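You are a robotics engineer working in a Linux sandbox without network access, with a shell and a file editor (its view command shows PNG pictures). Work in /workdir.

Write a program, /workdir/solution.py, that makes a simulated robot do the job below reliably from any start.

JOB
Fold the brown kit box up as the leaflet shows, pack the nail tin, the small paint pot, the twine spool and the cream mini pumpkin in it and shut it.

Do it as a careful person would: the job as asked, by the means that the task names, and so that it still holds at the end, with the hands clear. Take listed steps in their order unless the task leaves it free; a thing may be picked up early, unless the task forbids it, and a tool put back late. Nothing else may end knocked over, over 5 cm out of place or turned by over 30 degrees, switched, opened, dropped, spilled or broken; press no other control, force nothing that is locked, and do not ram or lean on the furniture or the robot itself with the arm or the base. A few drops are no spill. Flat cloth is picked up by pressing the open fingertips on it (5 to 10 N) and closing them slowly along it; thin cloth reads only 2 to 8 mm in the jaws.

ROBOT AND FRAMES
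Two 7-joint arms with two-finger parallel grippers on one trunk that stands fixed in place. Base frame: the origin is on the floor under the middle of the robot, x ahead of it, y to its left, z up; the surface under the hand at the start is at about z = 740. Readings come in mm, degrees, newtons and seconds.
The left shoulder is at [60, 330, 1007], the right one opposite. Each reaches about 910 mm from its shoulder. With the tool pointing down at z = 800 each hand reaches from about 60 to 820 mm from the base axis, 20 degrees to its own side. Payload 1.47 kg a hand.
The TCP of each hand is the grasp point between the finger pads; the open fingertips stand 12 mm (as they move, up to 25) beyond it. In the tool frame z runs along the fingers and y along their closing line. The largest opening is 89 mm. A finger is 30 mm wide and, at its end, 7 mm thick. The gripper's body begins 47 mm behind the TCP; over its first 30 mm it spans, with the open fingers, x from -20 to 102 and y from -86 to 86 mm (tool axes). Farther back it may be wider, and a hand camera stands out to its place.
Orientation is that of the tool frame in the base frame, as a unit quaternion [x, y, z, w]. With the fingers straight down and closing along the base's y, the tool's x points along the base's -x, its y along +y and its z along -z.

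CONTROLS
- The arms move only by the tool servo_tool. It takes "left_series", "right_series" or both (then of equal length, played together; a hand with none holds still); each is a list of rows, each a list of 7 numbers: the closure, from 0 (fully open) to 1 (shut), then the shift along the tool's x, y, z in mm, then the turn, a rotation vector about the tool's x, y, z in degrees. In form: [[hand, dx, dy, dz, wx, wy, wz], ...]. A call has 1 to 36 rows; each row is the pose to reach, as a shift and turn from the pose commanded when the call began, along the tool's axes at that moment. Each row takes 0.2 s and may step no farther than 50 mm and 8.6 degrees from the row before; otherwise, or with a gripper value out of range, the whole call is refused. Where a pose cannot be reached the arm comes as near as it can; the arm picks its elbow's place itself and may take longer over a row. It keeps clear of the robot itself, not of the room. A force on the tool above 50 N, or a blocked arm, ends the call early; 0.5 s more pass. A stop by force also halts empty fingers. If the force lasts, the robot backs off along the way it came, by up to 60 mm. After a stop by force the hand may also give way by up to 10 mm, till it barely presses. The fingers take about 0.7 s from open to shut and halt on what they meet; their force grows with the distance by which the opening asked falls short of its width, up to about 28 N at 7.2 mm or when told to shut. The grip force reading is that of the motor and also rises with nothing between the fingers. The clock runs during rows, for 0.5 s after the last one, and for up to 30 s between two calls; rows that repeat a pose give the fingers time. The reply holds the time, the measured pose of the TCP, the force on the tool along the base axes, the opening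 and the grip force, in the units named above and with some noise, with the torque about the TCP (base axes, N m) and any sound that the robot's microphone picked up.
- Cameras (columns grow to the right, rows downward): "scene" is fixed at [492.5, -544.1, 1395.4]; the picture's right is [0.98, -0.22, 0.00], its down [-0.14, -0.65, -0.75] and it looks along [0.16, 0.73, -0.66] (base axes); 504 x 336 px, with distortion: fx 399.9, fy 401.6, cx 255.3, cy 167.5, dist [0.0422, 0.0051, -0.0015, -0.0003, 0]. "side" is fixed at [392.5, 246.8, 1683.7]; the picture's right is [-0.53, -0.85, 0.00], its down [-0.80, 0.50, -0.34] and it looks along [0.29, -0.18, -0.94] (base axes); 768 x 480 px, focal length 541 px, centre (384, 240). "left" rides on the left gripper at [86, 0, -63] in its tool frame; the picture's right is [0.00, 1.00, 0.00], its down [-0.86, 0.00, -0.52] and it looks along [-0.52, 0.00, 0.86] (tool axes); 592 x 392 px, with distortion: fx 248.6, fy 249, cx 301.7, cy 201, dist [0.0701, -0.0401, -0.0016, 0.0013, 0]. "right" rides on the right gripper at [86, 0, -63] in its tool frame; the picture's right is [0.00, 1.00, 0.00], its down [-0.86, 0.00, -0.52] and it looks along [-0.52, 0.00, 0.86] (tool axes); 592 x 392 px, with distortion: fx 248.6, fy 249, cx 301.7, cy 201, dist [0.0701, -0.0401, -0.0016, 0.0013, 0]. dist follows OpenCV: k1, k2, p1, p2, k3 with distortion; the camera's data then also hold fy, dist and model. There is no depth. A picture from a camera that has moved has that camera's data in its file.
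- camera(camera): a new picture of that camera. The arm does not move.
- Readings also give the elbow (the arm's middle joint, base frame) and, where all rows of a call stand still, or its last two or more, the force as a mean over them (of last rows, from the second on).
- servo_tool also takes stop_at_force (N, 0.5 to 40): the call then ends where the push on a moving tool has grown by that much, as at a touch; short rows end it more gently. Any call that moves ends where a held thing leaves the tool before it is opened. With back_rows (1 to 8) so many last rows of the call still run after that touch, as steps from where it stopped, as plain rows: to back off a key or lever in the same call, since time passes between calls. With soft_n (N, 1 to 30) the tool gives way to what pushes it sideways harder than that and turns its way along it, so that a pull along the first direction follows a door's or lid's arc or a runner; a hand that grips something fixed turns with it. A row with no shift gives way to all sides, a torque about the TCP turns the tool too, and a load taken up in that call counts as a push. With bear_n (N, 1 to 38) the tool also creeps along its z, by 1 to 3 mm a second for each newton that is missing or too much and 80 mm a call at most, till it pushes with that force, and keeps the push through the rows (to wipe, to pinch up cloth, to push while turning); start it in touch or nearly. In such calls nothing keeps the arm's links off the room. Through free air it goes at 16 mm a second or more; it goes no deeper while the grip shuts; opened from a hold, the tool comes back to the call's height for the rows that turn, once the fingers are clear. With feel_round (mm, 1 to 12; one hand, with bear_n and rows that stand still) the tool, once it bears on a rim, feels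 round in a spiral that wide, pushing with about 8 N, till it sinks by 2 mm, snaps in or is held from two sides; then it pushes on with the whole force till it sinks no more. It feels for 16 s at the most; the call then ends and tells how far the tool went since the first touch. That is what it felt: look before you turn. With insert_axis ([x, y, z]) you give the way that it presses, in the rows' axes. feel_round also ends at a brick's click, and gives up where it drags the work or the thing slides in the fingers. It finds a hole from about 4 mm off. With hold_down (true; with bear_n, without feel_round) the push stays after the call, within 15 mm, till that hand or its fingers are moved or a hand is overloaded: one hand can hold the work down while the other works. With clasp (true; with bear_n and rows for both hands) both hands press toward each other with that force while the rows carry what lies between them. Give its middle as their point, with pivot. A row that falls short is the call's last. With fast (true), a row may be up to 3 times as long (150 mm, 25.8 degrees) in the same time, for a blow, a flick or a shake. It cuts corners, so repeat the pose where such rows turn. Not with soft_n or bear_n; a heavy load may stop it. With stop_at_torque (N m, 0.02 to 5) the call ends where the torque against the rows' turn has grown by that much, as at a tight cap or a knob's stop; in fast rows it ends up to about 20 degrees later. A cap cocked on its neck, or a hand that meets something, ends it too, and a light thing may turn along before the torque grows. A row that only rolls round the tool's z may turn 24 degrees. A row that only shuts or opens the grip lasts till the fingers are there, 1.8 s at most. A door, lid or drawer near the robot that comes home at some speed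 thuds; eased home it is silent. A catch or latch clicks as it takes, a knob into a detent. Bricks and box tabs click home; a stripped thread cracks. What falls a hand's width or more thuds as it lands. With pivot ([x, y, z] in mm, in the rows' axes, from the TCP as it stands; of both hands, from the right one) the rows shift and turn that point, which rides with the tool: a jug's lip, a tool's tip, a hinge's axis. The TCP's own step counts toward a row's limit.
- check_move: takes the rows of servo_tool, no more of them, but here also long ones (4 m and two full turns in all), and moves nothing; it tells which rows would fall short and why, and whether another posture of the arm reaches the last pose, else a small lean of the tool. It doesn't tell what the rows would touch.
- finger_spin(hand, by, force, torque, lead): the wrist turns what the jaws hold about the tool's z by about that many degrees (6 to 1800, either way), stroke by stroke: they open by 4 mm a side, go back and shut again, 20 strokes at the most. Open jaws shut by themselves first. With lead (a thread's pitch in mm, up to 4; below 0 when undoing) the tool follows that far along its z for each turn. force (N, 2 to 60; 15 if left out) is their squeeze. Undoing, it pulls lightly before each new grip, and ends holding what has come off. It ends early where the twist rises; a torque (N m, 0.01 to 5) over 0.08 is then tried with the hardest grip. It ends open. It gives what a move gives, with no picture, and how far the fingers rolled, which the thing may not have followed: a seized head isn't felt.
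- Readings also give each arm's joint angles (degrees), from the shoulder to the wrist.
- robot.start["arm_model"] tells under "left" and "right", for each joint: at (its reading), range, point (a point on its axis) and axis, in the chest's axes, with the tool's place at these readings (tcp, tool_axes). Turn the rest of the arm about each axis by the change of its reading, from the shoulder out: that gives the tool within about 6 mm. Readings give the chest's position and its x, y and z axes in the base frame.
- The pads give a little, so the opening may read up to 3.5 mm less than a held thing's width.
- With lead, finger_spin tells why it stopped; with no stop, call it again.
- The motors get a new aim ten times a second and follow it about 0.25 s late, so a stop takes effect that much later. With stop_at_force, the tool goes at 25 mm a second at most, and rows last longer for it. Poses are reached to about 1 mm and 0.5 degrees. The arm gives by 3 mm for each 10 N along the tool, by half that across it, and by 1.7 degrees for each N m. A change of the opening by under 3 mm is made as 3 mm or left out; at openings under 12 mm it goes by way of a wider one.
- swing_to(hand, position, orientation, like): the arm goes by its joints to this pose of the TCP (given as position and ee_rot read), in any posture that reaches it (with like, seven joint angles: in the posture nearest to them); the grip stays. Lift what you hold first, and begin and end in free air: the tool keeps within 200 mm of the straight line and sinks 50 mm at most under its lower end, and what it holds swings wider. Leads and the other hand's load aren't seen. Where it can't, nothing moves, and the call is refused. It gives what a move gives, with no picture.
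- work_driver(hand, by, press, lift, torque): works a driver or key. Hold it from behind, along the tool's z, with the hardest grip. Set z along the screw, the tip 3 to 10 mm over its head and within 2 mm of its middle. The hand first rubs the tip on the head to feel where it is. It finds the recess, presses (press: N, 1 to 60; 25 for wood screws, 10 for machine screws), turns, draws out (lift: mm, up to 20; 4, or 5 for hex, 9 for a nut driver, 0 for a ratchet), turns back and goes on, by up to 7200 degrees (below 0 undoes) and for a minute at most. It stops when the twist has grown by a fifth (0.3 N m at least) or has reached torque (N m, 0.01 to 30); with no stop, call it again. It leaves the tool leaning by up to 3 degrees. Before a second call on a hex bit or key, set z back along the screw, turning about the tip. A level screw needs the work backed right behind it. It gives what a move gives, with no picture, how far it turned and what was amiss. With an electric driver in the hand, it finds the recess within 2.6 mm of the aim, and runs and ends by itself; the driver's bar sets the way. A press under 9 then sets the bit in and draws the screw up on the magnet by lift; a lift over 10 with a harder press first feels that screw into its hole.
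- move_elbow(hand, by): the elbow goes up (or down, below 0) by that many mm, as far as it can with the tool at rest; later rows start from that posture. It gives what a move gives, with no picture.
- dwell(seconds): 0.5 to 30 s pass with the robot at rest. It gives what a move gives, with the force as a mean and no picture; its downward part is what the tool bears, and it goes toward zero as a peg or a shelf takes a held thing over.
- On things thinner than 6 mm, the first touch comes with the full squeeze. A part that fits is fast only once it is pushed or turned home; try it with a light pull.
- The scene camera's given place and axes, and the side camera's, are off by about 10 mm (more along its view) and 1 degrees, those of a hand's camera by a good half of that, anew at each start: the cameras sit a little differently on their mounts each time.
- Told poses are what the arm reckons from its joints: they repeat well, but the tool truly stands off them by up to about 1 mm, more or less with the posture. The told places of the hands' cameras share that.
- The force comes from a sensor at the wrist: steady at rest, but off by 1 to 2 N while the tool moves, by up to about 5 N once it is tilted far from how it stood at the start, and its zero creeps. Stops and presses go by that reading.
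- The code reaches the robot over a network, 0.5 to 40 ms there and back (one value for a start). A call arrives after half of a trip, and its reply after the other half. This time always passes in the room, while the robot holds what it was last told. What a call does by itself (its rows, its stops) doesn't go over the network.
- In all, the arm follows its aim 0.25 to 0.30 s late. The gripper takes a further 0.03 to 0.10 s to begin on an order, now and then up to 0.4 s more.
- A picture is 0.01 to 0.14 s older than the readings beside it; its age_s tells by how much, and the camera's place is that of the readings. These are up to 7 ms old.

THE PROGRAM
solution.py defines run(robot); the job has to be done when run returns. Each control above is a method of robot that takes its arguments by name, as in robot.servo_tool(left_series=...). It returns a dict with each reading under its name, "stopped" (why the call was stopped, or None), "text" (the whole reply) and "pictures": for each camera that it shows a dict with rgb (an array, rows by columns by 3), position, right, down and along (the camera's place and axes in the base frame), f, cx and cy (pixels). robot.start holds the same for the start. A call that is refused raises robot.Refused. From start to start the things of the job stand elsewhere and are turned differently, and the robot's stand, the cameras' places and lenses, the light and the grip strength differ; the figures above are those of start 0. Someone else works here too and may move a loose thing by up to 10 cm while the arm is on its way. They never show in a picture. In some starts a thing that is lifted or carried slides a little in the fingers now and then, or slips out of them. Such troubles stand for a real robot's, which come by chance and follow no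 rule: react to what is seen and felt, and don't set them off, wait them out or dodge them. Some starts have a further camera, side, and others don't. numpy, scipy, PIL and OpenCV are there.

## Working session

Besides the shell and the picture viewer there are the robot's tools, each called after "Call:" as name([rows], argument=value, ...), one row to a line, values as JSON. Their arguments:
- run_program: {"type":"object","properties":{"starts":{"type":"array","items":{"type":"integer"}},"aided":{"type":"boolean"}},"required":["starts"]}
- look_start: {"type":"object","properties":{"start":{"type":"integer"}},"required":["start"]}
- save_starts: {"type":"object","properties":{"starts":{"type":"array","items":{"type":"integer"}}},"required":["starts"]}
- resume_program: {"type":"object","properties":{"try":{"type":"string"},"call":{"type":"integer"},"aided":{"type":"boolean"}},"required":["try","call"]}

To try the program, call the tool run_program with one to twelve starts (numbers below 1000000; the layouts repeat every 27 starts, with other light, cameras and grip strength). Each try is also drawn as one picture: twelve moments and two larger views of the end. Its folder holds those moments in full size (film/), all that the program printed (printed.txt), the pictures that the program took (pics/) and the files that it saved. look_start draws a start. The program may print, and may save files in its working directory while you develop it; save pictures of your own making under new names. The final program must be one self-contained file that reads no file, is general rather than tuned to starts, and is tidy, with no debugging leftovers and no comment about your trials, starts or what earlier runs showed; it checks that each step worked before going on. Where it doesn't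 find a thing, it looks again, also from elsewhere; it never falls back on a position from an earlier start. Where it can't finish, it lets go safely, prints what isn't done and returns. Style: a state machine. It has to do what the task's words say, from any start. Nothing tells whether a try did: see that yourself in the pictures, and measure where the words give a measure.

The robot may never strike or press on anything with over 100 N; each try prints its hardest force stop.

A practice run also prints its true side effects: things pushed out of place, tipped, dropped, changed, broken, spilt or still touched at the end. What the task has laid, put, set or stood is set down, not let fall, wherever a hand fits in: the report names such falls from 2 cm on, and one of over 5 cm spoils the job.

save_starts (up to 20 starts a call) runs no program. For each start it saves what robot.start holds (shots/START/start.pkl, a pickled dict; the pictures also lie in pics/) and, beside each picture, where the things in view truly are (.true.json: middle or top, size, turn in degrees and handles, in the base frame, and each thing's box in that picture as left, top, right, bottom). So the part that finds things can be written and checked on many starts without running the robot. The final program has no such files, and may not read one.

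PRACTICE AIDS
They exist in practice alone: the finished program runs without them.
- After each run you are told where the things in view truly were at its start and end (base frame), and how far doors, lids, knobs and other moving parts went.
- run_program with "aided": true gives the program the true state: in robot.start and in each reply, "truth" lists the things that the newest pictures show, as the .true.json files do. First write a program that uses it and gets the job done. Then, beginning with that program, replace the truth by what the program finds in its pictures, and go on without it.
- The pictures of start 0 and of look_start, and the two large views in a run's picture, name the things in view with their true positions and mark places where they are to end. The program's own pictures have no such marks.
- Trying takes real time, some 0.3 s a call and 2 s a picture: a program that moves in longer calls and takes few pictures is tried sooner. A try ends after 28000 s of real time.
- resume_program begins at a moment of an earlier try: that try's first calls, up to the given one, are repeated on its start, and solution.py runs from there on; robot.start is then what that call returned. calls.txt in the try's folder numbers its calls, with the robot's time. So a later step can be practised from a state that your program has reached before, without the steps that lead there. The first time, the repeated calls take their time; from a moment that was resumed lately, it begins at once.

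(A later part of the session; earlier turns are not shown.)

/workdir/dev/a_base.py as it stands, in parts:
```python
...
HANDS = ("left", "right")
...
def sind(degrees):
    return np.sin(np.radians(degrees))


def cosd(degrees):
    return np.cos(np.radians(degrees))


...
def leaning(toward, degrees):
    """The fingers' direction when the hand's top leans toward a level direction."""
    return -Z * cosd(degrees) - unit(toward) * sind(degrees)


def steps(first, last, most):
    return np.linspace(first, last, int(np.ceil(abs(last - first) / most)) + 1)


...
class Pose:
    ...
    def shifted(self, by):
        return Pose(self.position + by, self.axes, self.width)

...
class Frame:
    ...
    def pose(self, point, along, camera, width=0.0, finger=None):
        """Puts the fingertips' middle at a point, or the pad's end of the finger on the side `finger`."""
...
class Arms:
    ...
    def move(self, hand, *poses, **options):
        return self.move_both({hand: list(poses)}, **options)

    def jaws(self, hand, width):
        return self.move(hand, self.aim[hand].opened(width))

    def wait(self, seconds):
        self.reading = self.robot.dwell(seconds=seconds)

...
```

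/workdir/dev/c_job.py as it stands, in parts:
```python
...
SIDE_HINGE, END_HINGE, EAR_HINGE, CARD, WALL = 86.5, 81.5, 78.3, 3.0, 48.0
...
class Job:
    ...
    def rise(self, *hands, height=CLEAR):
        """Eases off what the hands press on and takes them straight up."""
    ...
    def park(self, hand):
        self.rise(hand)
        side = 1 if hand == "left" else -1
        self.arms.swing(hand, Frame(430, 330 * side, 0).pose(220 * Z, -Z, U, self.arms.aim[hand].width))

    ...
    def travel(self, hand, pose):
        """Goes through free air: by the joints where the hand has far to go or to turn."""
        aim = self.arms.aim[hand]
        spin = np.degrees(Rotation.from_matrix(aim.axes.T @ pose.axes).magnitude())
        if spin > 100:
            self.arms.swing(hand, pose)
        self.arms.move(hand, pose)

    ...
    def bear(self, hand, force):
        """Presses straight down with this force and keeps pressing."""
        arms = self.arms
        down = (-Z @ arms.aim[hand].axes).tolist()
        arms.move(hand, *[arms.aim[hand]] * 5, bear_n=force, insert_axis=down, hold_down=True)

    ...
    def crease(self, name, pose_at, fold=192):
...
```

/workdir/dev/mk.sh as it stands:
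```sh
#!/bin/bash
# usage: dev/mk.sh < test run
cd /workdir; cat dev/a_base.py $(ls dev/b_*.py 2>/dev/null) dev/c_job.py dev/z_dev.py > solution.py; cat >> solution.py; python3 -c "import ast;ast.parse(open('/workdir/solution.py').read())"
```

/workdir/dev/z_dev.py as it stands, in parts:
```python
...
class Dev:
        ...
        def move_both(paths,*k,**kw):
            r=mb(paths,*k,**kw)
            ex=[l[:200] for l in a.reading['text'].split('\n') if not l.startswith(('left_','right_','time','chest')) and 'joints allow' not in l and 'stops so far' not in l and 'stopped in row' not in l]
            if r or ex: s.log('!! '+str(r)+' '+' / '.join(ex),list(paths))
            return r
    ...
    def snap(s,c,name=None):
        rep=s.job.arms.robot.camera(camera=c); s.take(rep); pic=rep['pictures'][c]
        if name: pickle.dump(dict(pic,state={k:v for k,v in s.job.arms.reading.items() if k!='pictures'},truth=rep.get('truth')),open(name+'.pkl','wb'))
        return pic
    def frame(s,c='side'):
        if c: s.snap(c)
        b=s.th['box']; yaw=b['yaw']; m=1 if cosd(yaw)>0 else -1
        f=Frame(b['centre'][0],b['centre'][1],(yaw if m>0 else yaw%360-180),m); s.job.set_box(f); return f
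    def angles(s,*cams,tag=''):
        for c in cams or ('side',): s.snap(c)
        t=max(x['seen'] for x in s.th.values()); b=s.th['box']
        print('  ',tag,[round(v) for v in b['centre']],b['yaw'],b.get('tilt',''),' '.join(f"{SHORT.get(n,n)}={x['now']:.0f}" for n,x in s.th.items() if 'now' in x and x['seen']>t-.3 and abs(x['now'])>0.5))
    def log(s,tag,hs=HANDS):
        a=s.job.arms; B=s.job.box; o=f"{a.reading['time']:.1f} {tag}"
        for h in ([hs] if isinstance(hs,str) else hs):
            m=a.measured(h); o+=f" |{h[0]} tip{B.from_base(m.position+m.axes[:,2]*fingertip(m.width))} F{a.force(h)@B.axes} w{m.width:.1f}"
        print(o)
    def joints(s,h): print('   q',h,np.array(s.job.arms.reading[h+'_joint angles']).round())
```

```bash
cd /workdir && cat dev/c_job.py
```

```text
# ---------------------------------------------------------------- the job

SIDE_HINGE, END_HINGE, EAR_HINGE, CARD, WALL = 86.5, 81.5, 78.3, 3.0, 48.0
CLEAR, FINGER = 115.0, 8.0
INSIDE_EDGE = 46.0


class Job:
    def __init__(self, robot):
        self.arms = Arms(robot)
        self.box = None
        self.pressed = {}

    def set_box(self, frame):
        self.box = frame
        self.lid_hand, self.front_hand = HANDS if frame.mirror > 0 else HANDS[::-1]

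    def outward(self, hand):
        """The direction along the box toward this hand's end."""
        return V if hand == self.lid_hand else -V

    def press(self, poses, force):
        """Goes down to poses that just touch, then on till each hand bears this force, straight down."""
        arms = self.arms
        arms.move_both({hand: [pose.shifted(10 * Z)] for hand, pose in poses.items()})
        free = {hand: arms.force(hand) for hand in poses}
        offsets = {hand: np.array([-0.1, 0, -0.55]) * force for hand in poses}
        for _ in range(5):
            arms.move_both({hand: [pose.shifted(offsets[hand])] for hand, pose in poses.items()}, pace=8)
            self.pressed.update(offsets)
            borne = {hand: arms.force(hand) - free[hand] for hand in poses}
            if all(f[2] > 0.85 * force and np.hypot(*f[:2]) < 0.5 + 0.07 * force for f in borne.values()):
                return
            for hand, f in borne.items():
                offsets[hand] = offsets[hand] + np.append(0.6 * f[:2], -np.clip((force - f[2]) / 1.6, -3, 6))
        if min(f[2] for f in borne.values()) < force / 2:
            raise Trouble("nothing under the fingers to press on")

    def rise(self, *hands, height=CLEAR):
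        """Eases off what the hands press on and takes them straight up."""
        arms = self.arms
        for _ in range(2):
            paths = {}
            for hand in hands:
                eased = arms.aim[hand].shifted(-self.pressed.pop(hand, 0 * Z))
                tips = eased.position[2] + eased.axes[2, 2] * fingertip(eased.width) - TABLE
                paths[hand] = [eased, eased.shifted(5 * Z), eased.shifted(max(height - tips, 5) * Z)]
            if not arms.move_both(paths):
                return

    def park(self, hand):
        self.rise(hand)
        side = 1 if hand == "left" else -1
        self.arms.swing(hand, Frame(430, 330 * side, 0).pose(220 * Z, -Z, U, self.arms.aim[hand].width))

    def holding_pose(self, frame, hand, u, away):
        out = self.outward(hand)
        return frame.pose(u * U + away * out + 6.5 * Z, leaning(out, 30), U)

    def drag(self, goal):
        """Slides the flat blank to another place with a hand on its front wall and one on its back wall."""
        arms, start = self.arms, self.box
        poses = {hand: self.holding_pose(start, hand, 0, 108) for hand in HANDS}
        for hand in HANDS:
            arms.swing(hand, poses[hand].shifted(CLEAR * Z))
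        self.press(poses, 10)
        count = max(np.linalg.norm(goal.origin - start.origin) / 14, abs(goal.heading - start.heading) / 4)
        frames = [Frame(*(start.origin + part * (goal.origin - start.origin))[:2],
                        start.heading + part * (goal.heading - start.heading), start.mirror)
                  for part in steps(0, 1, 1 / max(count, 1))]
        arms.move_both({hand: [self.holding_pose(frame, hand, 0, 108).shifted(self.pressed[hand]) for frame in frames]
                        for hand in HANDS})
        self.rise(*HANDS)

    def hold_down(self, hand, u=0.0, away=32.0):
        """Holds the box's bottom down with shut fingers that lean out of the other hand's way."""
        pose = self.holding_pose(self.box, hand, u, away)
        self.travel(hand, pose.shifted(CLEAR * Z))
        self.press({hand: pose}, 25)

    def travel(self, hand, pose):
        """Goes through free air: by the joints where the hand has far to go or to turn."""
        aim = self.arms.aim[hand]
        spin = np.degrees(Rotation.from_matrix(aim.axes.T @ pose.axes).magnitude())
        if spin > 100:
            self.arms.swing(hand, pose)
        self.arms.move(hand, pose)

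    def under_edge(self, hinge, out, length, angle, lean, camera, width=OPEN, bite=13.0):
        """The pose in which the outer pad bears a panel that stands at this angle: on its edge, later on its face."""
        along = out * cosd(angle) + Z * sind(angle)
        edge = hinge + Z * CARD / 2 + length * along + CARD / 2 * (out * sind(angle) - Z * cosd(angle))
        slope = along if angle > 90 - lean else -leaning(out, lean)
        return self.box.pose(edge - bite * slope, leaning(out, lean), camera, width, out)

    def near_side(self):
        arms, hand = self.arms, self.front_hand

        def bearing(angle):
            return self.under_edge(-SIDE_HINGE * U - 45 * V, -U, 48.5, angle, 28, -V, bite=15)

        self.hold_down(self.lid_hand, 20)
        below = bearing(0).shifted(-13 * Z)
        above = below.shifted(-70 * below.axes[:, 2])
        self.travel(hand, above.shifted(60 * Z))
        arms.move(hand, above, below, *[bearing(angle) for angle in steps(0, 143, 9)])
        arms.wait(8)
        arms.move(hand, *[bearing(angle) for angle in steps(143, 62, 12)])
        self.rise(*HANDS)

    def crease_side(self, sign, first, last):
        arms, hand = self.arms, self.front_hand

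        def bearing(angle):
            return self.under_edge(sign * SIDE_HINGE * U - 45 * V, sign * U, 48.5, angle, 28, -V, bite=13)

        self.travel(hand, bearing(first).shifted(45 * Z))
        for a0,a1 in ((first,140),(140,155),(155,last)):
            arms.move(hand, *[bearing(angle) for angle in steps(a0, a1, 9)]); self.dev.log('side',hand); self.dev.angles()
        arms.wait(6)
        arms.move(hand, *[bearing(angle) for angle in steps(last, 75, 12)])
        self.rise(hand, height=90); self.dev.angles()

    def side_grip(self, frame, sign, angle, tilt=0.0, width=0.0):
        """A pose on the near (-1) or far (1) side at its angle, with the blank tipped over the table's edge."""
        tip = turn(V, -tilt)
        along = sign * U * cosd(angle) + Z * sind(angle)
        point = (INSIDE_EDGE + sign * SIDE_HINGE) * U - sign * 50 * V + Z * CARD / 2 + 21 * along
        return frame.pose(tip @ point - INSIDE_EDGE * U, -tip @ along, -sign * V, width)

    def far_side(self, angle, goal):
        arms, holder, hand = self.arms, self.lid_hand, self.front_hand
        grip = self.side_grip(self.box, -1, angle, width=30)
        astride = self.side_grip(goal, 1, 47, 17, OPEN)
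        self.travel(hand, astride.shifted(50 * Z + 8 * goal.axes[:, 0]))
        self.travel(holder, grip.shifted(-90 * grip.axes[:, 2]))
        arms.move(holder, grip)
        arms.move(holder, self.side_grip(self.box, -1, angle))
        arms.move(holder, self.side_grip(goal, -1, angle), self.side_grip(goal, -1, angle, 17), pace=15)
        self.set_box(goal)
        arms.move(hand, astride.shifted(8 * goal.axes[:, 0]), astride)
        arms.move(hand, self.side_grip(goal, 1, 47, 17)); self.dev.log('0',hand)
        free = self.side_grip(goal, -1, angle, 17, 36)
        arms.move(holder, free)
        arms.move(holder, free.shifted(-60 * free.axes[:, 2]), free.shifted(-90 * free.axes[:, 2] + goal.axes @ (130 * V + 50 * Z)))
        arms.move(hand, *[self.side_grip(goal, 1, angle) for angle in (*steps(64, 127, 7), *steps(120, 71, 7))])
        arms.jaws(hand, 30)
        self.rise(hand); self.dev.angles()

    def fold_ear(self, hand, sign, side_angle, fold=135, first_angle=0):
        """Takes an ear loosely between the fingers and turns it about its crease."""
        arms, out = self.arms, self.outward(hand)

        def on_ear(angle, width, tilt=88.0):
            up = sign * U * cosd(tilt) + Z * sind(tilt)
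            along = out * cosd(angle) + (Z * cosd(tilt) - sign * U * sind(tilt)) * sind(angle)
            point = sign * SIDE_HINGE * U + EAR_HINGE * out + 26 * up + 41 * along
            return self.box.pose(point, -up, -sign * along, width)

        first = on_ear(first_angle, 34, side_angle)
        self.travel(hand, first.shifted(-55 * first.axes[:, 2]))
        arms.move(hand, first)
        arms.move(hand, on_ear(first_angle, 0, side_angle))
        arms.move(hand, *[on_ear(angle, 0) for angle in steps(first_angle, fold, 7)]); self.dev.log('ear',hand); self.dev.angles()
        arms.move(hand, *[on_ear(angle, 0) for angle in steps(fold, fold - 49, 7)], on_ear(fold - 56, 0, side_angle))
        arms.jaws(hand, 30)
        self.rise(hand, height=80)

    def push_ear(self, hand, sign, side_angle, fold=160, first_angle=0):
        """Sweeps an ear round its crease with the back of the shut fingers."""
        arms, out = self.arms, self.outward(hand)

        def behind(angle, gap=0.0):
            up = sign * U * cosd(side_angle) + Z * sind(side_angle)
            inward = Z * cosd(side_angle) - sign * U * sind(side_angle)
            along, face = out * cosd(angle) + inward * sind(angle), out * sind(angle) - inward * cosd(angle)
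            point = sign * SIDE_HINGE * U + EAR_HINGE * out + 24 * up + 30 * along + (9 + gap) * face
            return self.box.pose(point, -Z, -sign * along, 0)

        first = behind(first_angle, 14)
        self.travel(hand, first.shifted(55 * Z))
        arms.move(hand, first, *[behind(angle) for angle in steps(first_angle, fold, 7)]); self.dev.log('ear',hand); self.dev.angles()
        arms.wait(2)
        arms.move(hand, behind(fold - 25), behind(fold - 50).shifted(25 * Z), behind(fold - 60).shifted(55 * Z))

    def fold_ears(self, hand, holder):
        self.rise(*HANDS)
        self.travel(hand, self.box.pose(-95 * U + 125 * self.outward(hand) + CLEAR * Z, -Z, self.outward(hand), 34))
        self.hold_down(holder, 0, 42)
        for sign in (-1, 1):
            self.fold_ear(hand, sign, 78)

    def front_wall(self):
        arms, hand = self.arms, self.front_hand

        def bearing(angle):
            across = np.interp(angle, [20, 60], [-70, -20])
            return self.under_edge(-END_HINGE * V + across * U, -V, 102, angle, 40, U, 40, 15)

        below = bearing(0).shifted(-8 * Z)
        above = below.shifted(-60 * below.axes[:, 2])
        self.travel(hand, above.shifted(50 * Z))
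        arms.move(hand, above, below); self.dev.log('below',hand)
        for a0,a1 in ((0,45),(45,70),(70,92)):
            arms.move(hand, *[bearing(angle) for angle in steps(a0, a1, 7)]); self.dev.log('up',hand); self.dev.angles()
        arms.wait(2)
        arms.move(hand, *[bearing(angle) for angle in steps(92, 40, 13)])
        arms.move(hand, bearing(40).shifted(-50 * bearing(40).axes[:, 2])); self.dev.angles()

    def hold_sides(self):
        """Lays the open fingers across both back ears and presses them down, which stands both sides upright."""
        arms, hand = self.arms, self.lid_hand
        along = leaning(V, 80)

        def on_ears(height, width):
            return self.box.pose(87 * V + (height + 15) * Z + 20 * along, along, Z, width)

        self.rise(hand)
        self.travel(hand, on_ears(CLEAR, OPEN)); self.dev.joints(hand)
        arms.move(hand, on_ears(62, OPEN)); self.dev.log('above',hand)
        arms.move(hand, on_ears(48, OPEN), pace=5); self.dev.log('touch',hand); self.dev.angles()
        arms.move(hand, on_ears(40, 72), pace=2); self.dev.log('in',hand); self.dev.angles()
        for h in (36,32,28):
            arms.move(hand, on_ears(h, 72), pace=3); self.dev.log('press',hand); self.dev.angles()
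        self.dev.snap(hand); self.dev.snap('scene')

    def behind_wall(self, angle, across=0.0):
        """The pose in which the back of the shut fingers bears the front wall at this angle."""
        pose = self.under_edge(-END_HINGE * V + across * U, -V, 102, angle, 40, U, 0, 15)
        return pose.shifted(self.box.axes @ (-7 * (V * cosd(40) + Z * sind(40))))

    def roll_pose(self, wall, roll):
        """The leading fingertip on the inner wall, rolled over by this angle; the other finger backs the front wall."""
        def direction(angle):
            return -V * cosd(angle) + Z * sind(angle)
        reach = np.interp(roll, [0, 60, 90, 120, 180], [38, 46, 42, 37, 40])
        top = min(0.85 * roll, 88)
        point = (-END_HINGE * V + Z * CARD / 2 + WALL * direction(wall) + 6.7 * direction(wall + top)
                 + reach * direction(wall + roll) + CARD / 2 * direction(wall + roll - 90))
        point = point - V * np.interp(roll, [50, 80], [7, 0])
        lean = np.interp(roll, [90, 120, 150, 170], [40, 27, 10, 0])
        backing = -END_HINGE - np.interp(roll, [100, 150], [4, 1.5])
        width = (point[1] - backing) / cosd(lean) if roll > 85 else 66
        return self.box.pose(point, leaning(-V, lean), U, width, V)

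    def roll_in(self):
        arms, hand = self.arms, self.front_hand
        arms.move(hand, self.behind_wall(22).shifted(self.box.axes @ (-45 * V + 55 * Z)), self.behind_wall(22))
        arms.move(hand, *[self.behind_wall(wall) for wall in steps(22, 80, 10)], self.roll_pose(90, 0)); self.dev.log('wall',hand); self.dev.angles()
        for a0,a1 in ((0,80),(80,112),(112,125),(125,145),(145,165),(165,180)):
            arms.move(hand, *[self.roll_pose(90, roll) for roll in steps(a0, a1, 5)]); self.dev.log(f'roll {a1}'); self.dev.angles(self.lid_hand)
        arms.jaws(hand, 0); self.dev.log('shut',hand); self.dev.angles(self.lid_hand)

    def bear(self, hand, force):
        """Presses straight down with this force and keeps pressing."""
        arms = self.arms
        down = (-Z @ arms.aim[hand].axes).tolist()
        arms.move(hand, *[arms.aim[hand]] * 5, bear_n=force, insert_axis=down, hold_down=True)

    def back_wall(self):
        arms, hand = self.arms, self.lid_hand

        def behind(angle):
            pose = self.under_edge(END_HINGE * V - 98 * U, V, 194, angle, 40, U, 0, np.interp(angle, [0, 60], [15, 28]))
            return pose.shifted(self.box.axes @ (7 * (V * cosd(40) - Z * sind(40))))

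        below = behind(0).shifted(-6 * Z)
        above = below.shifted(-60 * below.axes[:, 2])
        self.travel(hand, above.shifted(60 * Z))
        arms.move(hand, above, below); self.dev.log('below',hand)
        for a0,a1 in ((0,30),(30,70),(70,102)):
            arms.move(hand, *[behind(angle) for angle in steps(a0, a1, 6)]); self.dev.log('up',hand); self.dev.angles()
        arms.move(hand, *[behind(angle) for angle in steps(102, 25, 9)])
        arms.move(hand, behind(25).shifted(-70 * behind(25).axes[:, 2])); self.dev.angles()

    def lid_axes(self, back, lid):
        """The lid's hinge, the direction along the lid and that of its inner face."""
        hinge = END_HINGE * V + Z * CARD / 2 + WALL * (V * cosd(back) + Z * sind(back))
        return hinge, V * cosd(back + lid) + Z * sind(back + lid), Z * cosd(back + lid) - V * sind(back + lid)

    def behind(self, hinge, out, length, angle, lean, camera, bite=13.0):
        """The pose in which the shut fingers bear a panel from behind: on its edge at first, later on its face."""
        along, face = out * cosd(angle) + Z * sind(angle), out * sind(angle) - Z * cosd(angle)
        edge = hinge + length * along + CARD / 2 * face
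        axis, back = leaning(out, lean), Z * sind(lean) - out * cosd(lean)
        if angle < 90 - lean:
            point = edge + bite * axis - FINGER * back
        else:
            point = edge - bite * along + FINGER * abs(back @ face) * face
        return self.box.pose(point, axis, camera)

    def fold_lid_part(self, part, back):
        """Takes the near wing (-1), the far wing (1) or the flap (0) between the fingers and turns it over."""
        arms, hand = self.arms, self.lid_hand

        def on_part(back, angle, width):
            hinge, along, face = self.lid_axes(back, 0)
            panel = (part * U if part else along) * cosd(angle) + face * sind(angle)
            if part:
                return self.box.pose(hinge + 82 * part * U + 110 * along + 22 * panel, -panel * sind(30) - along * cosd(30), panel, width)
            return self.box.pose(hinge + 153 * along + 18 * panel, -panel, U, width)

        low, fold = (back, 127) if part else (4, 140)
        astride = on_part(back, 25, OPEN)
        self.travel(hand, astride.shifted(-45 * astride.axes[:, 2] + 40 * Z)); self.dev.joints(hand)
        arms.move(hand, astride.shifted(-45 * astride.axes[:, 2]), astride, on_part(back, 25, 45), on_part(back, 25, 0), on_part(back, 25, 0)); self.dev.log('shut', hand)
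        arms.move(hand, *[on_part(back + min(1.5 * share, 1) * (low - back), 25 + (fold - 25) * share, 0) for share in steps(0, 1, 0.06)]); self.dev.log('rolled'); self.dev.angles(); self.dev.joints(hand)
        arms.wait(3)
        released = on_part(back if part else 12, 0.6 * fold, 50)
        arms.move(hand, *[on_part(back if part else 8, angle, 0) for angle in steps(fold, 0.6 * fold, 7)], released, released.shifted(-50 * released.axes[:, 2] + 20 * Z)); self.dev.angles()

    def pack(self, item, slot):
        arms = self.arms
        place, across, high = item
        hand = "left" if place[1] > 0 else "right"
        away = place - [60, 330 if hand == "left" else -330]
        tilt = np.degrees(np.arcsin(np.clip((np.linalg.norm(away) - 690) / 247, 0, 0.7)))
        spot = Frame(*place, np.degrees(np.arctan2(away[1], away[0])))

        def holding(frame, point, toward, width):
            along = leaning(toward, tilt)
            pose = frame.pose(point + max(high - 15, 10 + 18 * sind(tilt)) * Z + 7 * along, along, -toward, across)
            return pose.opened(width)

        around = holding(spot, 0 * Z, -U, across + 24)
        self.travel(hand, around.shifted(90 * Z)); self.dev.snap(hand); self.dev.joints(hand)
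        arms.move(hand, around.shifted(40 * Z), around, pace=25)
        arms.wait(0.6); free = arms.force(hand)
        arms.jaws(hand, across - 8); self.dev.log('grip', hand)
        arms.move(hand, arms.aim[hand].shifted(65 * Z)); arms.wait(0.6); print('weight', free - arms.force(hand), 'tilt', tilt)
        inside = holding(self.box, slot + CARD * Z, self.outward(hand), across - 8)
        arms.move(hand, inside.shifted(62 * Z)); self.dev.joints(hand)
        arms.move(hand, inside.shifted(12 * Z), pace=25)
        arms.move(hand, inside.shifted(-4 * Z), pace=3, stop_at_force=3); self.dev.log('down', hand)
        arms.jaws(hand, across + 9)
        self.rise(hand)
        self.park(hand)

    def crease(self, name, pose_at, fold=192):
        arms, hand = self.arms, self.lid_hand
        first = pose_at(36)
        beside = first.shifted(-18 * unit(first.axes[:, 2] * [1, 1, 0]))
        self.travel(hand, beside.shifted(85 * Z)); self.dev.joints(hand)
        arms.move(hand, beside, pace=25)
        arms.move(hand, *[pose_at(angle) for angle in steps(36, fold, 9)]); self.dev.log(name, hand); self.dev.angles()
        arms.wait(4)
        arms.move(hand, *[pose_at(angle) for angle in steps(fold, 90, 20)])
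        self.rise(hand, height=90); self.dev.angles()

    def crease_lid_parts(self):
        arms, holder = self.arms, self.front_hand
        pose = self.box.pose(165 * V + 4 * Z, leaning(-V, 30), U)
        arms.jaws(holder, 30)
        self.rise(holder)
        self.travel(holder, pose.shifted(CLEAR * Z))
        self.press({holder: pose}, 25); self.dev.log('lid held'); self.dev.angles()
        self.crease('flap', lambda angle: self.behind(282.8 * V + 1.5 * Z, V, 40, angle, 22, U))
        for sign in (1, -1):
            self.crease('wing', lambda angle: self.behind(82 * sign * U + 225 * V + 1.5 * Z, sign * U, 40, angle, 22, V))
        self.rise(holder); self.dev.angles()

    def shut(self):
        arms, hand, holder = self.arms, self.lid_hand, self.front_hand
        pose = self.box.pose(-75.5 * V + 54 * Z, leaning(-V, 40), U)
        self.travel(holder, pose.shifted(60 * Z))
        self.press({holder: pose}, 10); self.dev.log('held'); self.dev.angles()

        def raising(angle):
            return self.behind(END_HINGE * V + 1.5 * Z, V, 201, angle, 40, U, np.interp(angle, [10, 60], [13, 28]))

        def lowering(angle):
            return self.behind(END_HINGE * V + 49.5 * Z, V, 153, angle, 40, U, 28)

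        below = raising(5.5)
        above = below.shifted(30 * V @ self.box.axes.T)
        self.travel(hand, above.shifted(110 * Z))
        arms.move(hand, above, below); self.dev.log('below'); self.dev.angles()
        arms.move(hand, *[raising(angle) for angle in steps(6, 98, 6)]); self.dev.log('raised'); self.dev.angles()
        for a0, a1 in ((103, 145), (145, 170), (170, 185)):
            arms.move(hand, *[lowering(angle) for angle in steps(a0, a1, 4)]); self.dev.log(f'lowered {a1}'); self.dev.angles()
        self.bear(hand, 15); self.dev.log('borne'); self.dev.angles()
        arms.move(hand, arms.aim[hand].shifted(15 * Z), arms.aim[hand].shifted(35 * Z)); self.dev.log('up'); self.dev.angles()

    def wall_grip(self, frame, width=0.0):
        return frame.pose(10 * U - 78.3 * V + 20 * Z, leaning(U, 22), U, width)
```

```bash
cd /workdir && cat dev/z_dev.py && cat dev/v.py && tail -5 runs/052*/calls.txt && tail -30 runs/052*/printed.txt && tail -40 solution.py
```

```text
# ---------------------------------------------------------------- dev harness
import pickle
np.set_printoptions(precision=1, suppress=True, linewidth=200)
SHORT={'left side':'sL','right side':'sR','left front ear':'feL','right front ear':'feR','left back ear':'beL','right back ear':'beR','front wall':'front','wall top':'top','inner wall':'inner','back wall':'back','lid':'lid','left lid wing':'wL','right lid wing':'wR','lid flap':'flap'}
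class Dev:
    def __init__(s,job):
        s.job=job; s.th={}; s.take(job.arms.robot.start); job.dev=s; s.quiet=False
        a=job.arms; mb=a.move_both
        def move_both(paths,*k,**kw):
            r=mb(paths,*k,**kw)
            ex=[l[:200] for l in a.reading['text'].split('\n') if not l.startswith(('left_','right_','time','chest')) and 'joints allow' not in l and 'stops so far' not in l and 'stopped in row' not in l]
            if r or ex: s.log('!! '+str(r)+' '+' / '.join(ex),list(paths))
            return r
        a.move_both=move_both
        for h in HANDS:
            if a.aim[h].width<2.5: a.aim[h].width=0.
    def take(s,rep):
        t=rep.get('truth')
        if t:
            if isinstance(t,dict): t=t.get('things',t)
            for x in t: s.th[x['name'].replace('brown kit box','').strip() or 'box']=dict(x,seen=rep.get('time',s.job.arms.reading['time']))
    def snap(s,c,name=None):
        rep=s.job.arms.robot.camera(camera=c); s.take(rep); pic=rep['pictures'][c]
        if name: pickle.dump(dict(pic,state={k:v for k,v in s.job.arms.reading.items() if k!='pictures'},truth=rep.get('truth')),open(name+'.pkl','wb'))
        return pic
    def frame(s,c='side'):
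        if c: s.snap(c)
        b=s.th['box']; yaw=b['yaw']; m=1 if cosd(yaw)>0 else -1
        f=Frame(b['centre'][0],b['centre'][1],(yaw if m>0 else yaw%360-180),m); s.job.set_box(f); return f
    def angles(s,*cams,tag=''):
        for c in cams or ('side',): s.snap(c)
        t=max(x['seen'] for x in s.th.values()); b=s.th['box']
        print('  ',tag,[round(v) for v in b['centre']],b['yaw'],b.get('tilt',''),' '.join(f"{SHORT.get(n,n)}={x['now']:.0f}" for n,x in s.th.items() if 'now' in x and x['seen']>t-.3 and abs(x['now'])>0.5))
    def log(s,tag,hs=HANDS):
        a=s.job.arms; B=s.job.box; o=f"{a.reading['time']:.1f} {tag}"
        for h in ([hs] if isinstance(hs,str) else hs):
            m=a.measured(h); o+=f" |{h[0]} tip{B.from_base(m.position+m.axes[:,2]*fingertip(m.width))} F{a.force(h)@B.axes} w{m.width:.1f}"
        print(o)
    def joints(s,h): print('   q',h,np.array(s.job.arms.reading[h+'_joint angles']).round())
import cv2,glob,sys,numpy as np
# v.py pattern scale [ncols]: newest run's pictures matching pattern
run=sorted(glob.glob('/workdir/runs/*'))[-1] if len(sys.argv)<5 else glob.glob('/workdir/runs/'+sys.argv[4]+'*')[0]
fs=sorted(sum([glob.glob(f'{run}/pics/*{p}.png') for p in sys.argv[1].split(',')],[])); k=float(sys.argv[2]); n=int(sys.argv[3]) if len(sys.argv)>3 else 2
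ims=[cv2.resize(cv2.imread(f),(int(592*k),int(392*k)),interpolation=cv2.INTER_CUBIC) for f in fs]
for im,f in zip(ims,fs): cv2.putText(im,f.split('/')[-1],(5,18),0,.6,(0,0,255),2)
ims+=[ims[0]*0]*(-len(ims)%n)
cv2.imwrite('/workdir/pics/a.png',np.vstack([np.hstack(ims[i:i+n]) for i in range(0,len(ims),n)])); print(run,[f.split('/')[-1] for f in fs])
292 436.9 s servo_tool
293 438.1 s servo_tool
294 440.1 s swing_to
295 440.1 s camera
296 440.1 s camera
332.7 shut |r tip[  0.1 259.2 122.5] F[ 0.8 -2.9 -0.5] w2.9
336.9 rolled |l tip[  6.4 -80.3  16.9] F[-1.5 -2.8  0.7] w9.6 |r tip[ -0.3 268.8  25.2] F[-0.1  6.   1.1] w2.9
    [506, 64, 742] 180.0 0 top=83 inner=97 front=90 feL=90 sL=89 flap=140 sR=89 wR=72 wL=72
   q right [ 91.  79. -71. 101.  25.  74.  14.]
    [507, 62, 742] 180.0 0 top=83 inner=97 front=90 feL=90 sL=89 flap=80 sR=89 wR=72 lid=-1 wL=72
   q right [13. 55.  6. 59. -6. 42.  3.]
361.0 grip |r tip[313.5 168.7  15.2] F[ 0.2 -0.5  1.3] w43.5
weight [ 0.  -0.1  0.3] tilt 23.985021838193504
   q right [  0.  39.  41. 102.  -7.  34. -53.]
368.6 !! stopped in row 6 (right hand): the force on the tool changed by as much as was asked; the commanded pose now lies on the row's line, as far along as the tool got  |r tip[ 36.1 -24.4  18. ] F[ 0.3 -1.2  0.2] w43.5
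368.6 down |r tip[ 36.1 -24.4  18. ] F[ 0.3 -1.2  0.2] w43.5
   q left [14. 54.  7. 59. -7. 50.  3.]
383.3 grip |l tip[281.7 -29.   12.2] F[-0.7 -0.4  0.1] w44.5
weight [ 0.  -0.2  0.5] tilt 17.66831122919663
   q left [ -8.  29.  39. 113.  -3.  36. -62.]
390.7 !! stopped in row 6 (left hand): the force on the tool changed by as much as was asked; the commanded pose now lies on the row's line, as far along as the tool got  |l tip[37.1 41.7 14.5] F[-0.6 -0.2  0.5] w44.5
390.7 down |l tip[37.1 41.7 14.5] F[-0.6 -0.2  0.5] w44.5
   q left [ 20.  54.  10.  59. -10.  55.   4.]
405.4 grip |l tip[227.   54.4   5.7] F[-1.  -0.5  0.1] w48.6
weight [0.3 0.  0.7] tilt 13.016914867525768
   q left [ -5.  18.  39. 126.  -1.  33. -57.]
412.7 !! stopped in row 6 (left hand): the force on the tool changed by as much as was asked; the commanded pose now lies on the row's line, as far along as the tool got  |l tip[-37.1  41.6   8. ] F[-1.1 -0.4  0.4] w48.6
412.7 down |l tip[-37.1  41.6   8. ] F[-1.1 -0.4  0.4] w48.6
   q left [ 7. 53.  4. 57. -4. 63.  1.]
426.6 grip |l tip[ 265.4 -145.3   13. ] F[-0.9 -0.3  0.2] w39.0
weight [-0.3 -0.5  0.7] tilt 7.453578604602785
   q left [ -2.  11.  31. 129.   2.  38. -63.]
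434.4 !! stopped in row 6 (left hand): the force on the tool changed by as much as was asked; the commanded pose now lies on the row's line, as far along as the tool got  |l tip[-37.1 -20.   15.3] F[-0.8 -0.5  0.4] w39.0
434.4 down |l tip[-37.1 -20.   15.3] F[-0.8 -0.5  0.4] w39.0
    [507, 63, 741] 180.0 0 top=82 inner=97 front=90 flap=80 sR=89 wR=72 lid=-1 wL=72
            return r
        a.move_both=move_both
        for h in HANDS:
            if a.aim[h].width<2.5: a.aim[h].width=0.
    def take(s,rep):
        t=rep.get('truth')
        if t:
            if isinstance(t,dict): t=t.get('things',t)
            for x in t: s.th[x['name'].replace('brown kit box','').strip() or 'box']=dict(x,seen=rep.get('time',s.job.arms.reading['time']))
    def snap(s,c,name=None):
        rep=s.job.arms.robot.camera(camera=c); s.take(rep); pic=rep['pictures'][c]
        if name: pickle.dump(dict(pic,state={k:v for k,v in s.job.arms.reading.items() if k!='pictures'},truth=rep.get('truth')),open(name+'.pkl','wb'))
        return pic
    def frame(s,c='side'):
        if c: s.snap(c)
        b=s.th['box']; yaw=b['yaw']; m=1 if cosd(yaw)>0 else -1
        f=Frame(b['centre'][0],b['centre'][1],(yaw if m>0 else yaw%360-180),m); s.job.set_box(f); return f
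    def angles(s,*cams,tag=''):
        for c in cams or ('side',): s.snap(c)
        t=max(x['seen'] for x in s.th.values()); b=s.th['box']
        print('  ',tag,[round(v) for v in b['centre']],b['yaw'],b.get('tilt',''),' '.join(f"{SHORT.get(n,n)}={x['now']:.0f}" for n,x in s.th.items() if 'now' in x and x['seen']>t-.3 and abs(x['now'])>0.5))
    def log(s,tag,hs=HANDS):
        a=s.job.arms; B=s.job.box; o=f"{a.reading['time']:.1f} {tag}"
        for h in ([hs] if isinstance(hs,str) else hs):
            m=a.measured(h); o+=f" |{h[0]} tip{B.from_base(m.position+m.axes[:,2]*fingertip(m.width))} F{a.force(h)@B.axes} w{m.width:.1f}"
        print(o)
    def joints(s,h): print('   q',h,np.array(s.job.arms.reading[h+'_joint angles']).round())
def run(robot):
    j=Job(robot); d=Dev(j); d.frame(); a=j.arms
    h=j.front_hand; l=j.lid_hand
    a.aim[h]=a.measured(h).opened(0)
    a.move(l,a.aim[l].shifted(j.box.axes@(30*V+120*Z+40*U)))
    a.move(h,a.aim[h].shifted(60*U+1*Z),pace=12); d.angles(); d.frame()
    for part in (-1,1,0): j.fold_lid_part(part,32)
    a.jaws(h,30); j.park(h); j.park(l)
    d.snap('scene'); d.frame()
    for n,slot in (('cream mini pumpkin',(37,-22)),('twine spool',(37,40)),('nail tin',(-37,40)),('small paint pot',(-37,-22))):
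        t=d.th[n]
        j.pack((np.array(t['centre'][:2]),t['size'][0],t['size'][2]),np.array([*slot,0.]))
    d.snap('scene'); d.angles()
```

```bash
cd /workdir && ls runs/052*/pics | tail -8; python3 - <<'EOF'
import cv2,glob
fs=sorted(glob.glob('/workdir/runs/052*/pics/*.png'))[-2:]
a=cv2.imread(fs[0]); b=cv2.imread(fs[1])
a=cv2.resize(a,None,fx=2,fy=2,interpolation=cv2.INTER_CUBIC); b=cv2.resize(b,(1008,630),interpolation=cv2.INTER_CUBIC)
import numpy as np
cv2.imwrite('/workdir/pics/a.png',np.vstack([a,b])); print(fs)
EOF
```

```text
317_left.json
317_left.png
332_left.json
332_left.png
346_scene.json
346_scene.png
347_side.json
347_side.png
['/workdir/runs/052_start15/pics/346_scene.png', '/workdir/runs/052_start15/pics/347_side.png']
```

View /workdir/pics/a.png

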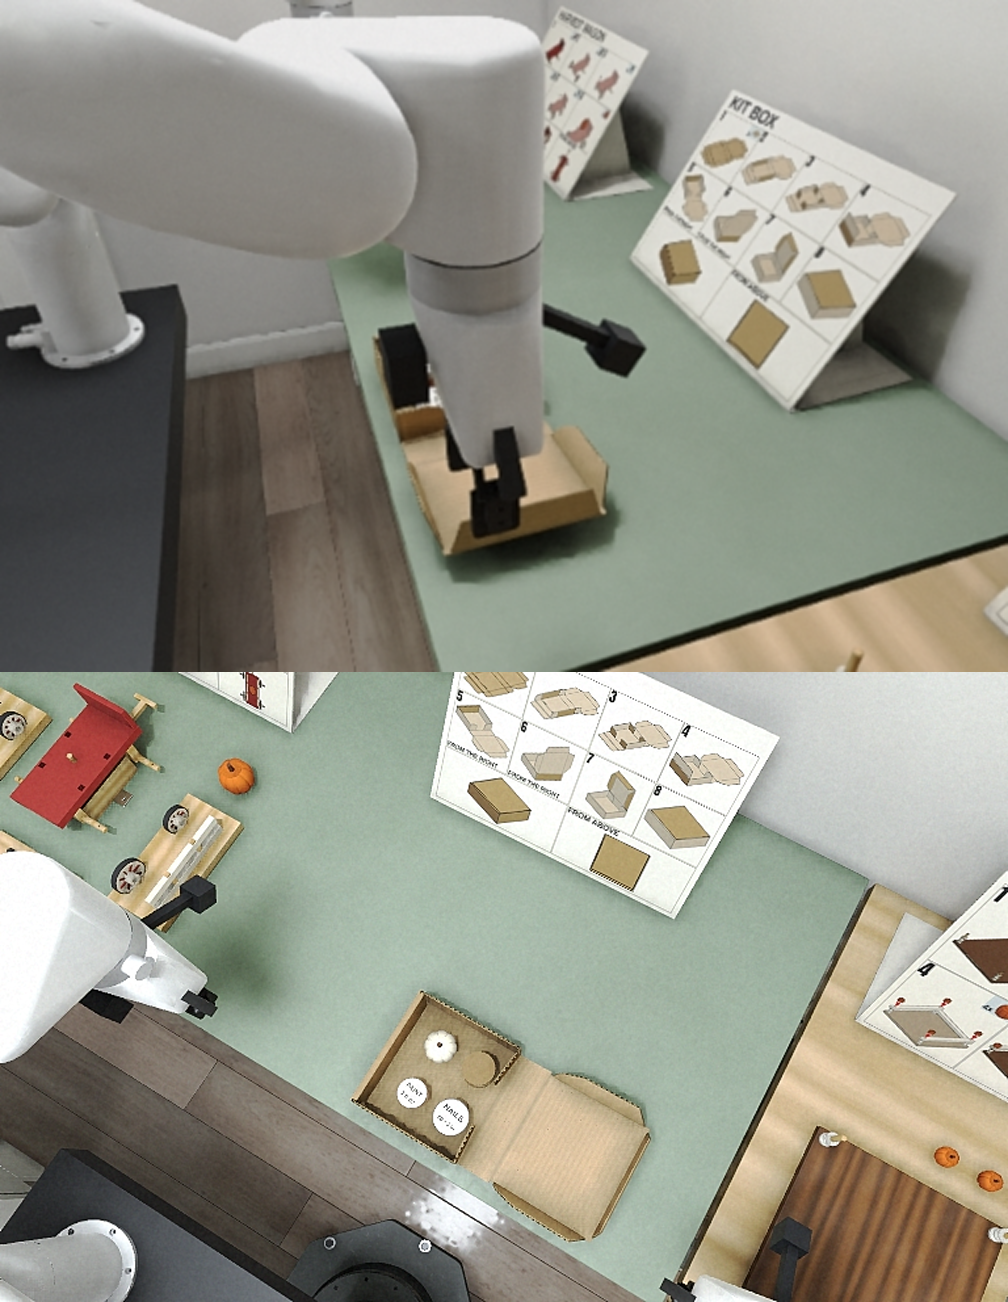

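```bash
cd /workdir && python3 - <<'EOF'
s=open('dev/c_job.py').read()
i=s.index('    def crease(self, name'); k=s.index('    def wall_grip')
new='''    def raise_lid(self):
        arms, hand, holder = self.arms, self.lid_hand, self.front_hand
        grip = self.box.pose(-SIDE_HINGE * U - 28 * V + 32 * Z, leaning(-V, 35), -V, 28)
        self.travel(holder, grip.shifted(80 * Z))
        arms.move(holder, grip.shifted(30 * Z), grip, pace=20)
        arms.jaws(holder, 0); self.dev.log('held')

        def raising(angle):
            return self.behind(END_HINGE * V + 1.5 * Z, V, 201, angle, 40, U, np.interp(angle, [10, 60], [13, 28]))

        def lowering(angle):
            return self.behind(END_HINGE * V + 49.5 * Z, V, 153, angle, 40, U, 28)

        below = raising(5.5)
        above = below.shifted(30 * V @ self.box.axes.T)
        self.travel(hand, above.shifted(110 * Z))
        arms.move(hand, above, below); self.dev.log('below')
        arms.move(hand, *[raising(angle) for angle in steps(6, 98, 6)], *[lowering(angle) for angle in steps(103, 125, 4)]); self.dev.log('raised'); self.dev.angles()
        arms.jaws(holder, 28)
        arms.move(holder, grip.shifted(-70 * grip.axes[:, 2])); self.dev.log('free'); self.dev.angles()

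    def lid_rim(self, gape, part):
        """The crease of the near wing (-1), far wing (1) or flap (0): a point on it, the way out, the lid's normal."""
        along, face = Z * sind(gape) - V * cosd(gape), Z * cosd(gape) + V * sind(gape)
        hinge = END_HINGE * V + (WALL + CARD / 2) * Z
        return (hinge + 82 * part * U + 112 * along, part * U, face) if part else (hinge + 153 * along, along, face)

    def astride(self, gape, part, push):
        """One finger holds the lid at this gape, the other stands this far outside a wing's or the flap's crease."""
        rim, out, face = self.lid_rim(gape, part)
        lean, depth = (35, 27) if part else (42, 21)
        return self.box.pose(rim + push * out - depth * face, -face * cosd(lean) - out * sind(lean),
                             np.cross(face, U) * -1 if part else U, (depth + CARD / 2) / sind(lean), out)

    def beside_wing(self, gape, push):
        rim, out, face = self.lid_rim(gape, 1)
        return self.box.pose(rim + (push + 14) * out - 25 * face, leaning(V, 42) * cosd(20) - U * sind(20), U)

    def tuck_wings(self):
        arms, far, near = self.arms, self.lid_hand, self.front_hand
        _, _, face = self.lid_rim(55, 1)
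        lift = self.box.axes @ face
        first = self.astride(53, -1, 24)
        arms.move(near, arms.aim[near].shifted(self.box.axes @ (-60 * U + 70 * Z)))
        arms.move(near, first.shifted(45 * lift - 25 * self.box.axes[:, 0])); self.dev.joints(near)
        arms.move(near, first.shifted(15 * lift), first, pace=20); self.dev.log('near'); self.dev.angles()
        beside = self.beside_wing(53, 26)
        arms.move(far, arms.aim[far].shifted(20 * lift), beside.shifted(55 * lift), beside); self.dev.log('far'); self.dev.joints(far); self.dev.angles()
        def go(stages):
            arms.move_both({near: [self.astride(gape, -1, push) for gape, push in stages],
                            far: [self.beside_wing(gape, push) for gape, push in stages]}, pace=8)
        go([(53, 20), (53, -6)]); self.dev.log('in'); self.dev.angles()
        go([(gape, -6) for gape in steps(53, 38, 3)]); self.dev.log('38'); self.dev.angles()
        go([(gape, -6) for gape in steps(38, 23, 3)]); self.dev.log('23'); self.dev.angles()
        go([(23, 16)]); self.dev.log('out'); self.dev.angles(); self.dev.snap('scene')

    def tuck_flap(self):
        arms, hand, fence = self.arms, self.front_hand, self.lid_hand
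        behind = self.box.pose((END_HINGE + CARD / 2 + 7) * V + 36 * Z, leaning(V, 40), U)
        arms.move(fence, arms.aim[fence].shifted(70 * Z), behind.shifted(self.box.axes @ (30 * V + 100 * Z)), behind.shifted(self.box.axes @ (25 * V)))
        arms.move(fence, behind, pace=8); self.dev.log('fence'); self.dev.angles()
        arms.move(hand, arms.aim[hand].shifted(60 * Z)); self.dev.angles()
        first = self.astride(25, 0, 18)
        self.travel(hand, first.shifted(self.box.axes @ (60 * Z - 10 * V))); self.dev.angles()
        arms.move(hand, first, pace=12); self.dev.log('front'); self.dev.angles()
        arms.move(hand, self.astride(22, 0, -6), pace=6); self.dev.log('pushed'); self.dev.angles()
        arms.move(hand, *[self.astride(gape, 0, -6) for gape in steps(22, 11, 2)]); self.dev.log('11'); self.dev.angles()
        arms.move(hand, self.astride(11, 0, 6), pace=6); self.dev.log('eased'); self.dev.angles()
        top = self.box.pose(-52 * V + 56 * Z, leaning(-V, 30), U)
        arms.move(hand, arms.aim[hand].shifted(25 * Z), top.shifted(45 * Z)); self.dev.log('off'); self.dev.angles()
        arms.move(hand, top, pace=8); self.dev.log('top'); self.dev.angles()
        self.bear(hand, 12); self.dev.log('borne'); self.dev.angles()
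        self.rise(*HANDS); self.dev.angles()

'''
open('dev/c_job.py','w').write(s[:i]+new+s[k:])
EOF
dev/mk.sh <<'EOF'
def run(robot):
    j=Job(robot); d=Dev(j); d.frame(); a=j.arms
    j.raise_lid(); j.tuck_wings(); j.tuck_flap()
    for h in HANDS: j.park(h)
    a.wait(10); d.angles()
EOF
python3 - <<'EOF'
import numpy as np
U,V,Z=np.eye(3); g=np.radians(53); face=Z*np.cos(g)+V*np.sin(g); print(-np.cross(face,U), Z*np.sin(g)-V*np.cos(g))
EOF
```

```text
[-0.         -0.60181502  0.79863551] [ 0.         -0.60181502  0.79863551]
```

Call:
resume_program(try="052_start15", call=294, aided=true)

```text
start 15: the program ran to its end; ended at 511 s after 58 calls; force stops 0; side effects: none; picture: runs/053_start15/film.png
truly, at the start (base frame, mm): brown kit box middle [544.0, 51.0, 741.0], turned 169.0 degrees; nail tin middle [733.0, 9.0, 753.0], turned -32.0 degrees; brown kit box inside top [544.0, 50.0, 743.0], turned 169.0 degrees; small paint pot middle [772.0, 210.0, 757.0], turned -19.0 degrees; twine spool middle [787.0, 92.0, 757.0], turned 103.0 degrees; cream mini pumpkin middle [818.0, -106.0, 758.0], turned 15.0 degrees; brown kit box right front ear middle [455.0, 177.0, 741.0], turned to -0.0 degrees (shut 90.0, open 0.0); brown kit box right lid wing middle [407.0, -136.0, 741.0], turned to 0.0 degrees (shut 90.0, open 0.0); brown kit box inner wall middle [574.0, 209.0, 741.0], turned to 0.0 degrees (shut 90.0, open 0.0); brown kit box lid middle [506.0, -151.0, 741.0], turned to 0.0 degrees (shut 90.0, open 0.0); brown kit box wall top middle [569.0, 182.0, 741.0], turned to -0.0 degrees (shut 90.0, open 0.0); brown kit box front wall middle [564.0, 155.0, 741.0], turned to -0.0 degrees (shut 90.0, open 0.0); brown kit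 box right back ear middle [416.0, -32.0, 741.0], turned to 0.0 degrees (shut 90.0, open 0.0); brown kit box back wall middle [525.0, -53.0, 741.0], turned to -0.0 degrees (shut 90.0, open 0.0); brown kit box lid flap middle [488.0, -246.0, 741.0], turned to 0.0 degrees (shut 90.0, open 0.0); brown kit box right side middle [435.0, 72.0, 741.0], turned to 0.0 degrees (shut 90.0, open 0.0)
truly, at the end (base frame, mm): brown kit box middle [524.0, 81.0, 741.0], turned 174.0 degrees; nail tin middle [480.0, 40.0, 756.0], turned -102.0 degrees; brown kit box inside top [524.0, 79.0, 743.0], turned 174.0 degrees; small paint pot middle [487.0, 103.0, 761.0], turned -105.0 degrees; twine spool middle [555.0, 33.0, 760.0], turned 25.0 degrees; cream mini pumpkin middle [563.0, 101.0, 761.0], turned 84.0 degrees; brown kit box wall top middle [532.0, 159.0, 790.0], turned to 81.6 degrees (shut 90.0, open 0.0); brown kit box front wall middle [533.0, 162.0, 766.0], turned to 89.5 degrees (shut 90.0, open 0.0); brown kit box inner wall middle [532.0, 155.0, 767.0], turned to 97.4 degrees (shut 90.0, open 0.0); brown kit box lid flap middle [512.0, -32.0, 935.0], turned to 80.1 degrees (shut 90.0, open 0.0); brown kit box left front ear middle [590.0, 153.0, 766.0], turned to 89.6 degrees (shut 90.0, open 0.0); brown kit box right side middle [437.0, 90.0, 766.0], turned to 88.8 degrees (shut 90.0, open 0.0); brown kit box lid middle [511.0, -41.0, 854.0], turned to 34.3 degrees (shut 90.0, open 0.0); brown kit box right lid wing middle [425.0, -15.0, 859.0], turned to 71.8 degrees (shut 90.0, open 0.0); stake side middle [585.0, 550.0, 769.0], turned -90.0 degrees; napkin holder middle [580.0, -555.0, 774.0], turned -90.0 degrees
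truly, parts that move: brown kit box right front ear turns from 90 (shut) to 0 (open) degrees: -0 at the start, -0 to -0 on the way, -0 at the end; brown kit box right lid wing turns from 90 (shut) to 0 (open) degrees: 0 at the start, 0 to 126.7 on the way, 71.8 at the end; brown kit box inner wall turns from 90 (shut) to 0 (open) degrees: 0 at the start, 0 to 97.4 on the way, 97.4 at the end; brown kit box lid turns from 90 (shut) to 0 (open) degrees: 0 at the start, -2.8 to 63.8 on the way, 34.3 at the end; brown kit box wall top turns from 90 (shut) to 0 (open) degrees: -0 at the start, -0 to 83.6 on the way, 81.6 at the end; brown kit box front wall turns from 90 (shut) to 0 (open) degrees: -0 at the start, -0 to 89.9 on the way, 89.5 at the end; brown kit box right back ear turns from 90 (shut) to 0 (open) degrees: 0 at the start, 0 to 94.3 on the way, 94 at the end; brown kit box back wall turns from 90 (shut) to 0 (open) degrees: -0 at the start, -0 to 90.7 on the way, 57.6 at the end
. ] F[ 3.  -1.1 -1.3] w0.0
    [507, 69, 742] 175.0 0 flap=80 wR=101 top=82 lid=64 feL=90 wL=108 sR=90 beR=94 beL=98 sL=89
472.8 out |l tip[-76.8 -26.9  81.7] F[-0.4 -0.1  1.2] w49.6 |r tip[111.8 -30.3  70.2] F[-0.1 -1.3 -0.1] w0.0
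    [502, 72, 741] 176.0 0 flap=80 wR=88 top=82 lid=64 feL=90 wL=87 sR=90 beR=94 beL=98 sL=89
476.8 fence |l tip[-77.2 -26.8  81.6] F[-0.7 -0.3  0.5] w49.3 |r tip[-0.6 90.2 36.4] F[ 0.6 -1.7 -0.2] w0.0
    [502, 72, 741] 176.0 0 flap=80 wR=88 top=82 front=90 lid=64 inner=97 feL=90 sR=90 beR=94 back=91 beL=98 sL=89
    [502, 72, 741] 176.0 0 flap=80 wR=86 top=82 front=90 lid=51 inner=97 feL=90 sR=90 beR=94 back=83 beL=98 sL=89
    [524, 77, 741] 171.0 0 flap=79 wR=85 top=82 front=90 lid=50 inner=97 feL=90 sR=90 beR=94 back=82 beL=98 sL=89
483.9 front |l tip[  0.2 -66.6 107.8] F[-0.9 -1.9  1.5] w34.9 |r tip[-0.5 91.  36. ] F[ 0.5 -0.8 -0.5] w0.0
    [523, 66, 741] 172.0 0 flap=118 wR=86 top=82 front=90 lid=59 inner=97 feL=90 sR=89 beR=94 back=80 beL=97 sL=89
485.4 pushed |l tip[ -0.2 -46.6  89.8] F[-1.  -0.3  0. ] w34.9 |r tip[-0.5 90.7 36.1] F[ 0.3 -1.1 -0.1] w0.0
    [524, 78, 741] 173.0 0 flap=80 wR=72 top=82 front=90 lid=35 inner=97 feL=90 wL=72 sR=89 beR=94 back=65 beL=97
487.4 11 |l tip[  0.5 -52.   64.9] F[-0.9 -0.3 -0.2] w34.9 |r tip[-0.6 90.7 36.1] F[ 0.2 -1.  -0.2] w0.0
    [524, 79, 741] 174.0 0 wR=72 top=82 front=90 lid=35 inner=97 feL=90 wL=72 sR=89 beR=94 back=64 beL=97 sL=89
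488.4 eased |l tip[ -0.1 -64.3  67.8] F[-0.9  0.   0.3] w34.9 |r tip[-0.5 90.7 36.1] F[ 0.4 -1.1 -0.2] w0.0
    [524, 79, 741] 174.0 0 wR=72 top=82 front=90 lid=35 inner=97 feL=90 wL=72 sR=89 beR=94 back=64 beL=97 sL=89
489.4 off |l tip[  1.  -52.5 100.5] F[-1.   0.  -0.1] w0.0 |r tip[-0.5 90.6 36. ] F[ 0.5 -1.3 -0.6] w0.0
    [524, 80, 741] 174.0 0 flap=80 wR=72 top=82 front=90 lid=35 inner=97 feL=90 wL=72 sR=89 beR=94 back=63 beL=97
491.2 top |l tip[  0.  -51.8  55.2] F[-0.8 -0.1  0.1] w0.0 |r tip[-0.5 90.7 36.1] F[ 0.4 -1.1  0. ] w0.0
    [524, 80, 741] 174.0 0 wR=72 top=82 front=90 lid=35 inner=97 feL=90 wL=72 sR=89 beR=94 back=63 beL=97 sL=89
492.8 borne |l tip[  2.1 -52.4  40.5] F[-4.5 -2.7 15.4] w0.0 |r tip[-0.7 90.7 36.2] F[ 0.5 -1.  -0.5] w0.0
    [524, 80, 741] 174.0 0 wR=72 top=82 front=90 lid=35 inner=97 feL=90 wL=72 sR=89 beR=94 back=62 beL=97 sL=89
    [524, 81, 741] 174.0 0 flap=80 wR=72 top=82 front=90 lid=34 inner=97 feL=90 wL=72 sR=89 back=58
    [524, 81, 741] 174.0 0 flap=80 wR=72 top=82 front=90 lid=34 inner=97 feL=90 sR=89
```

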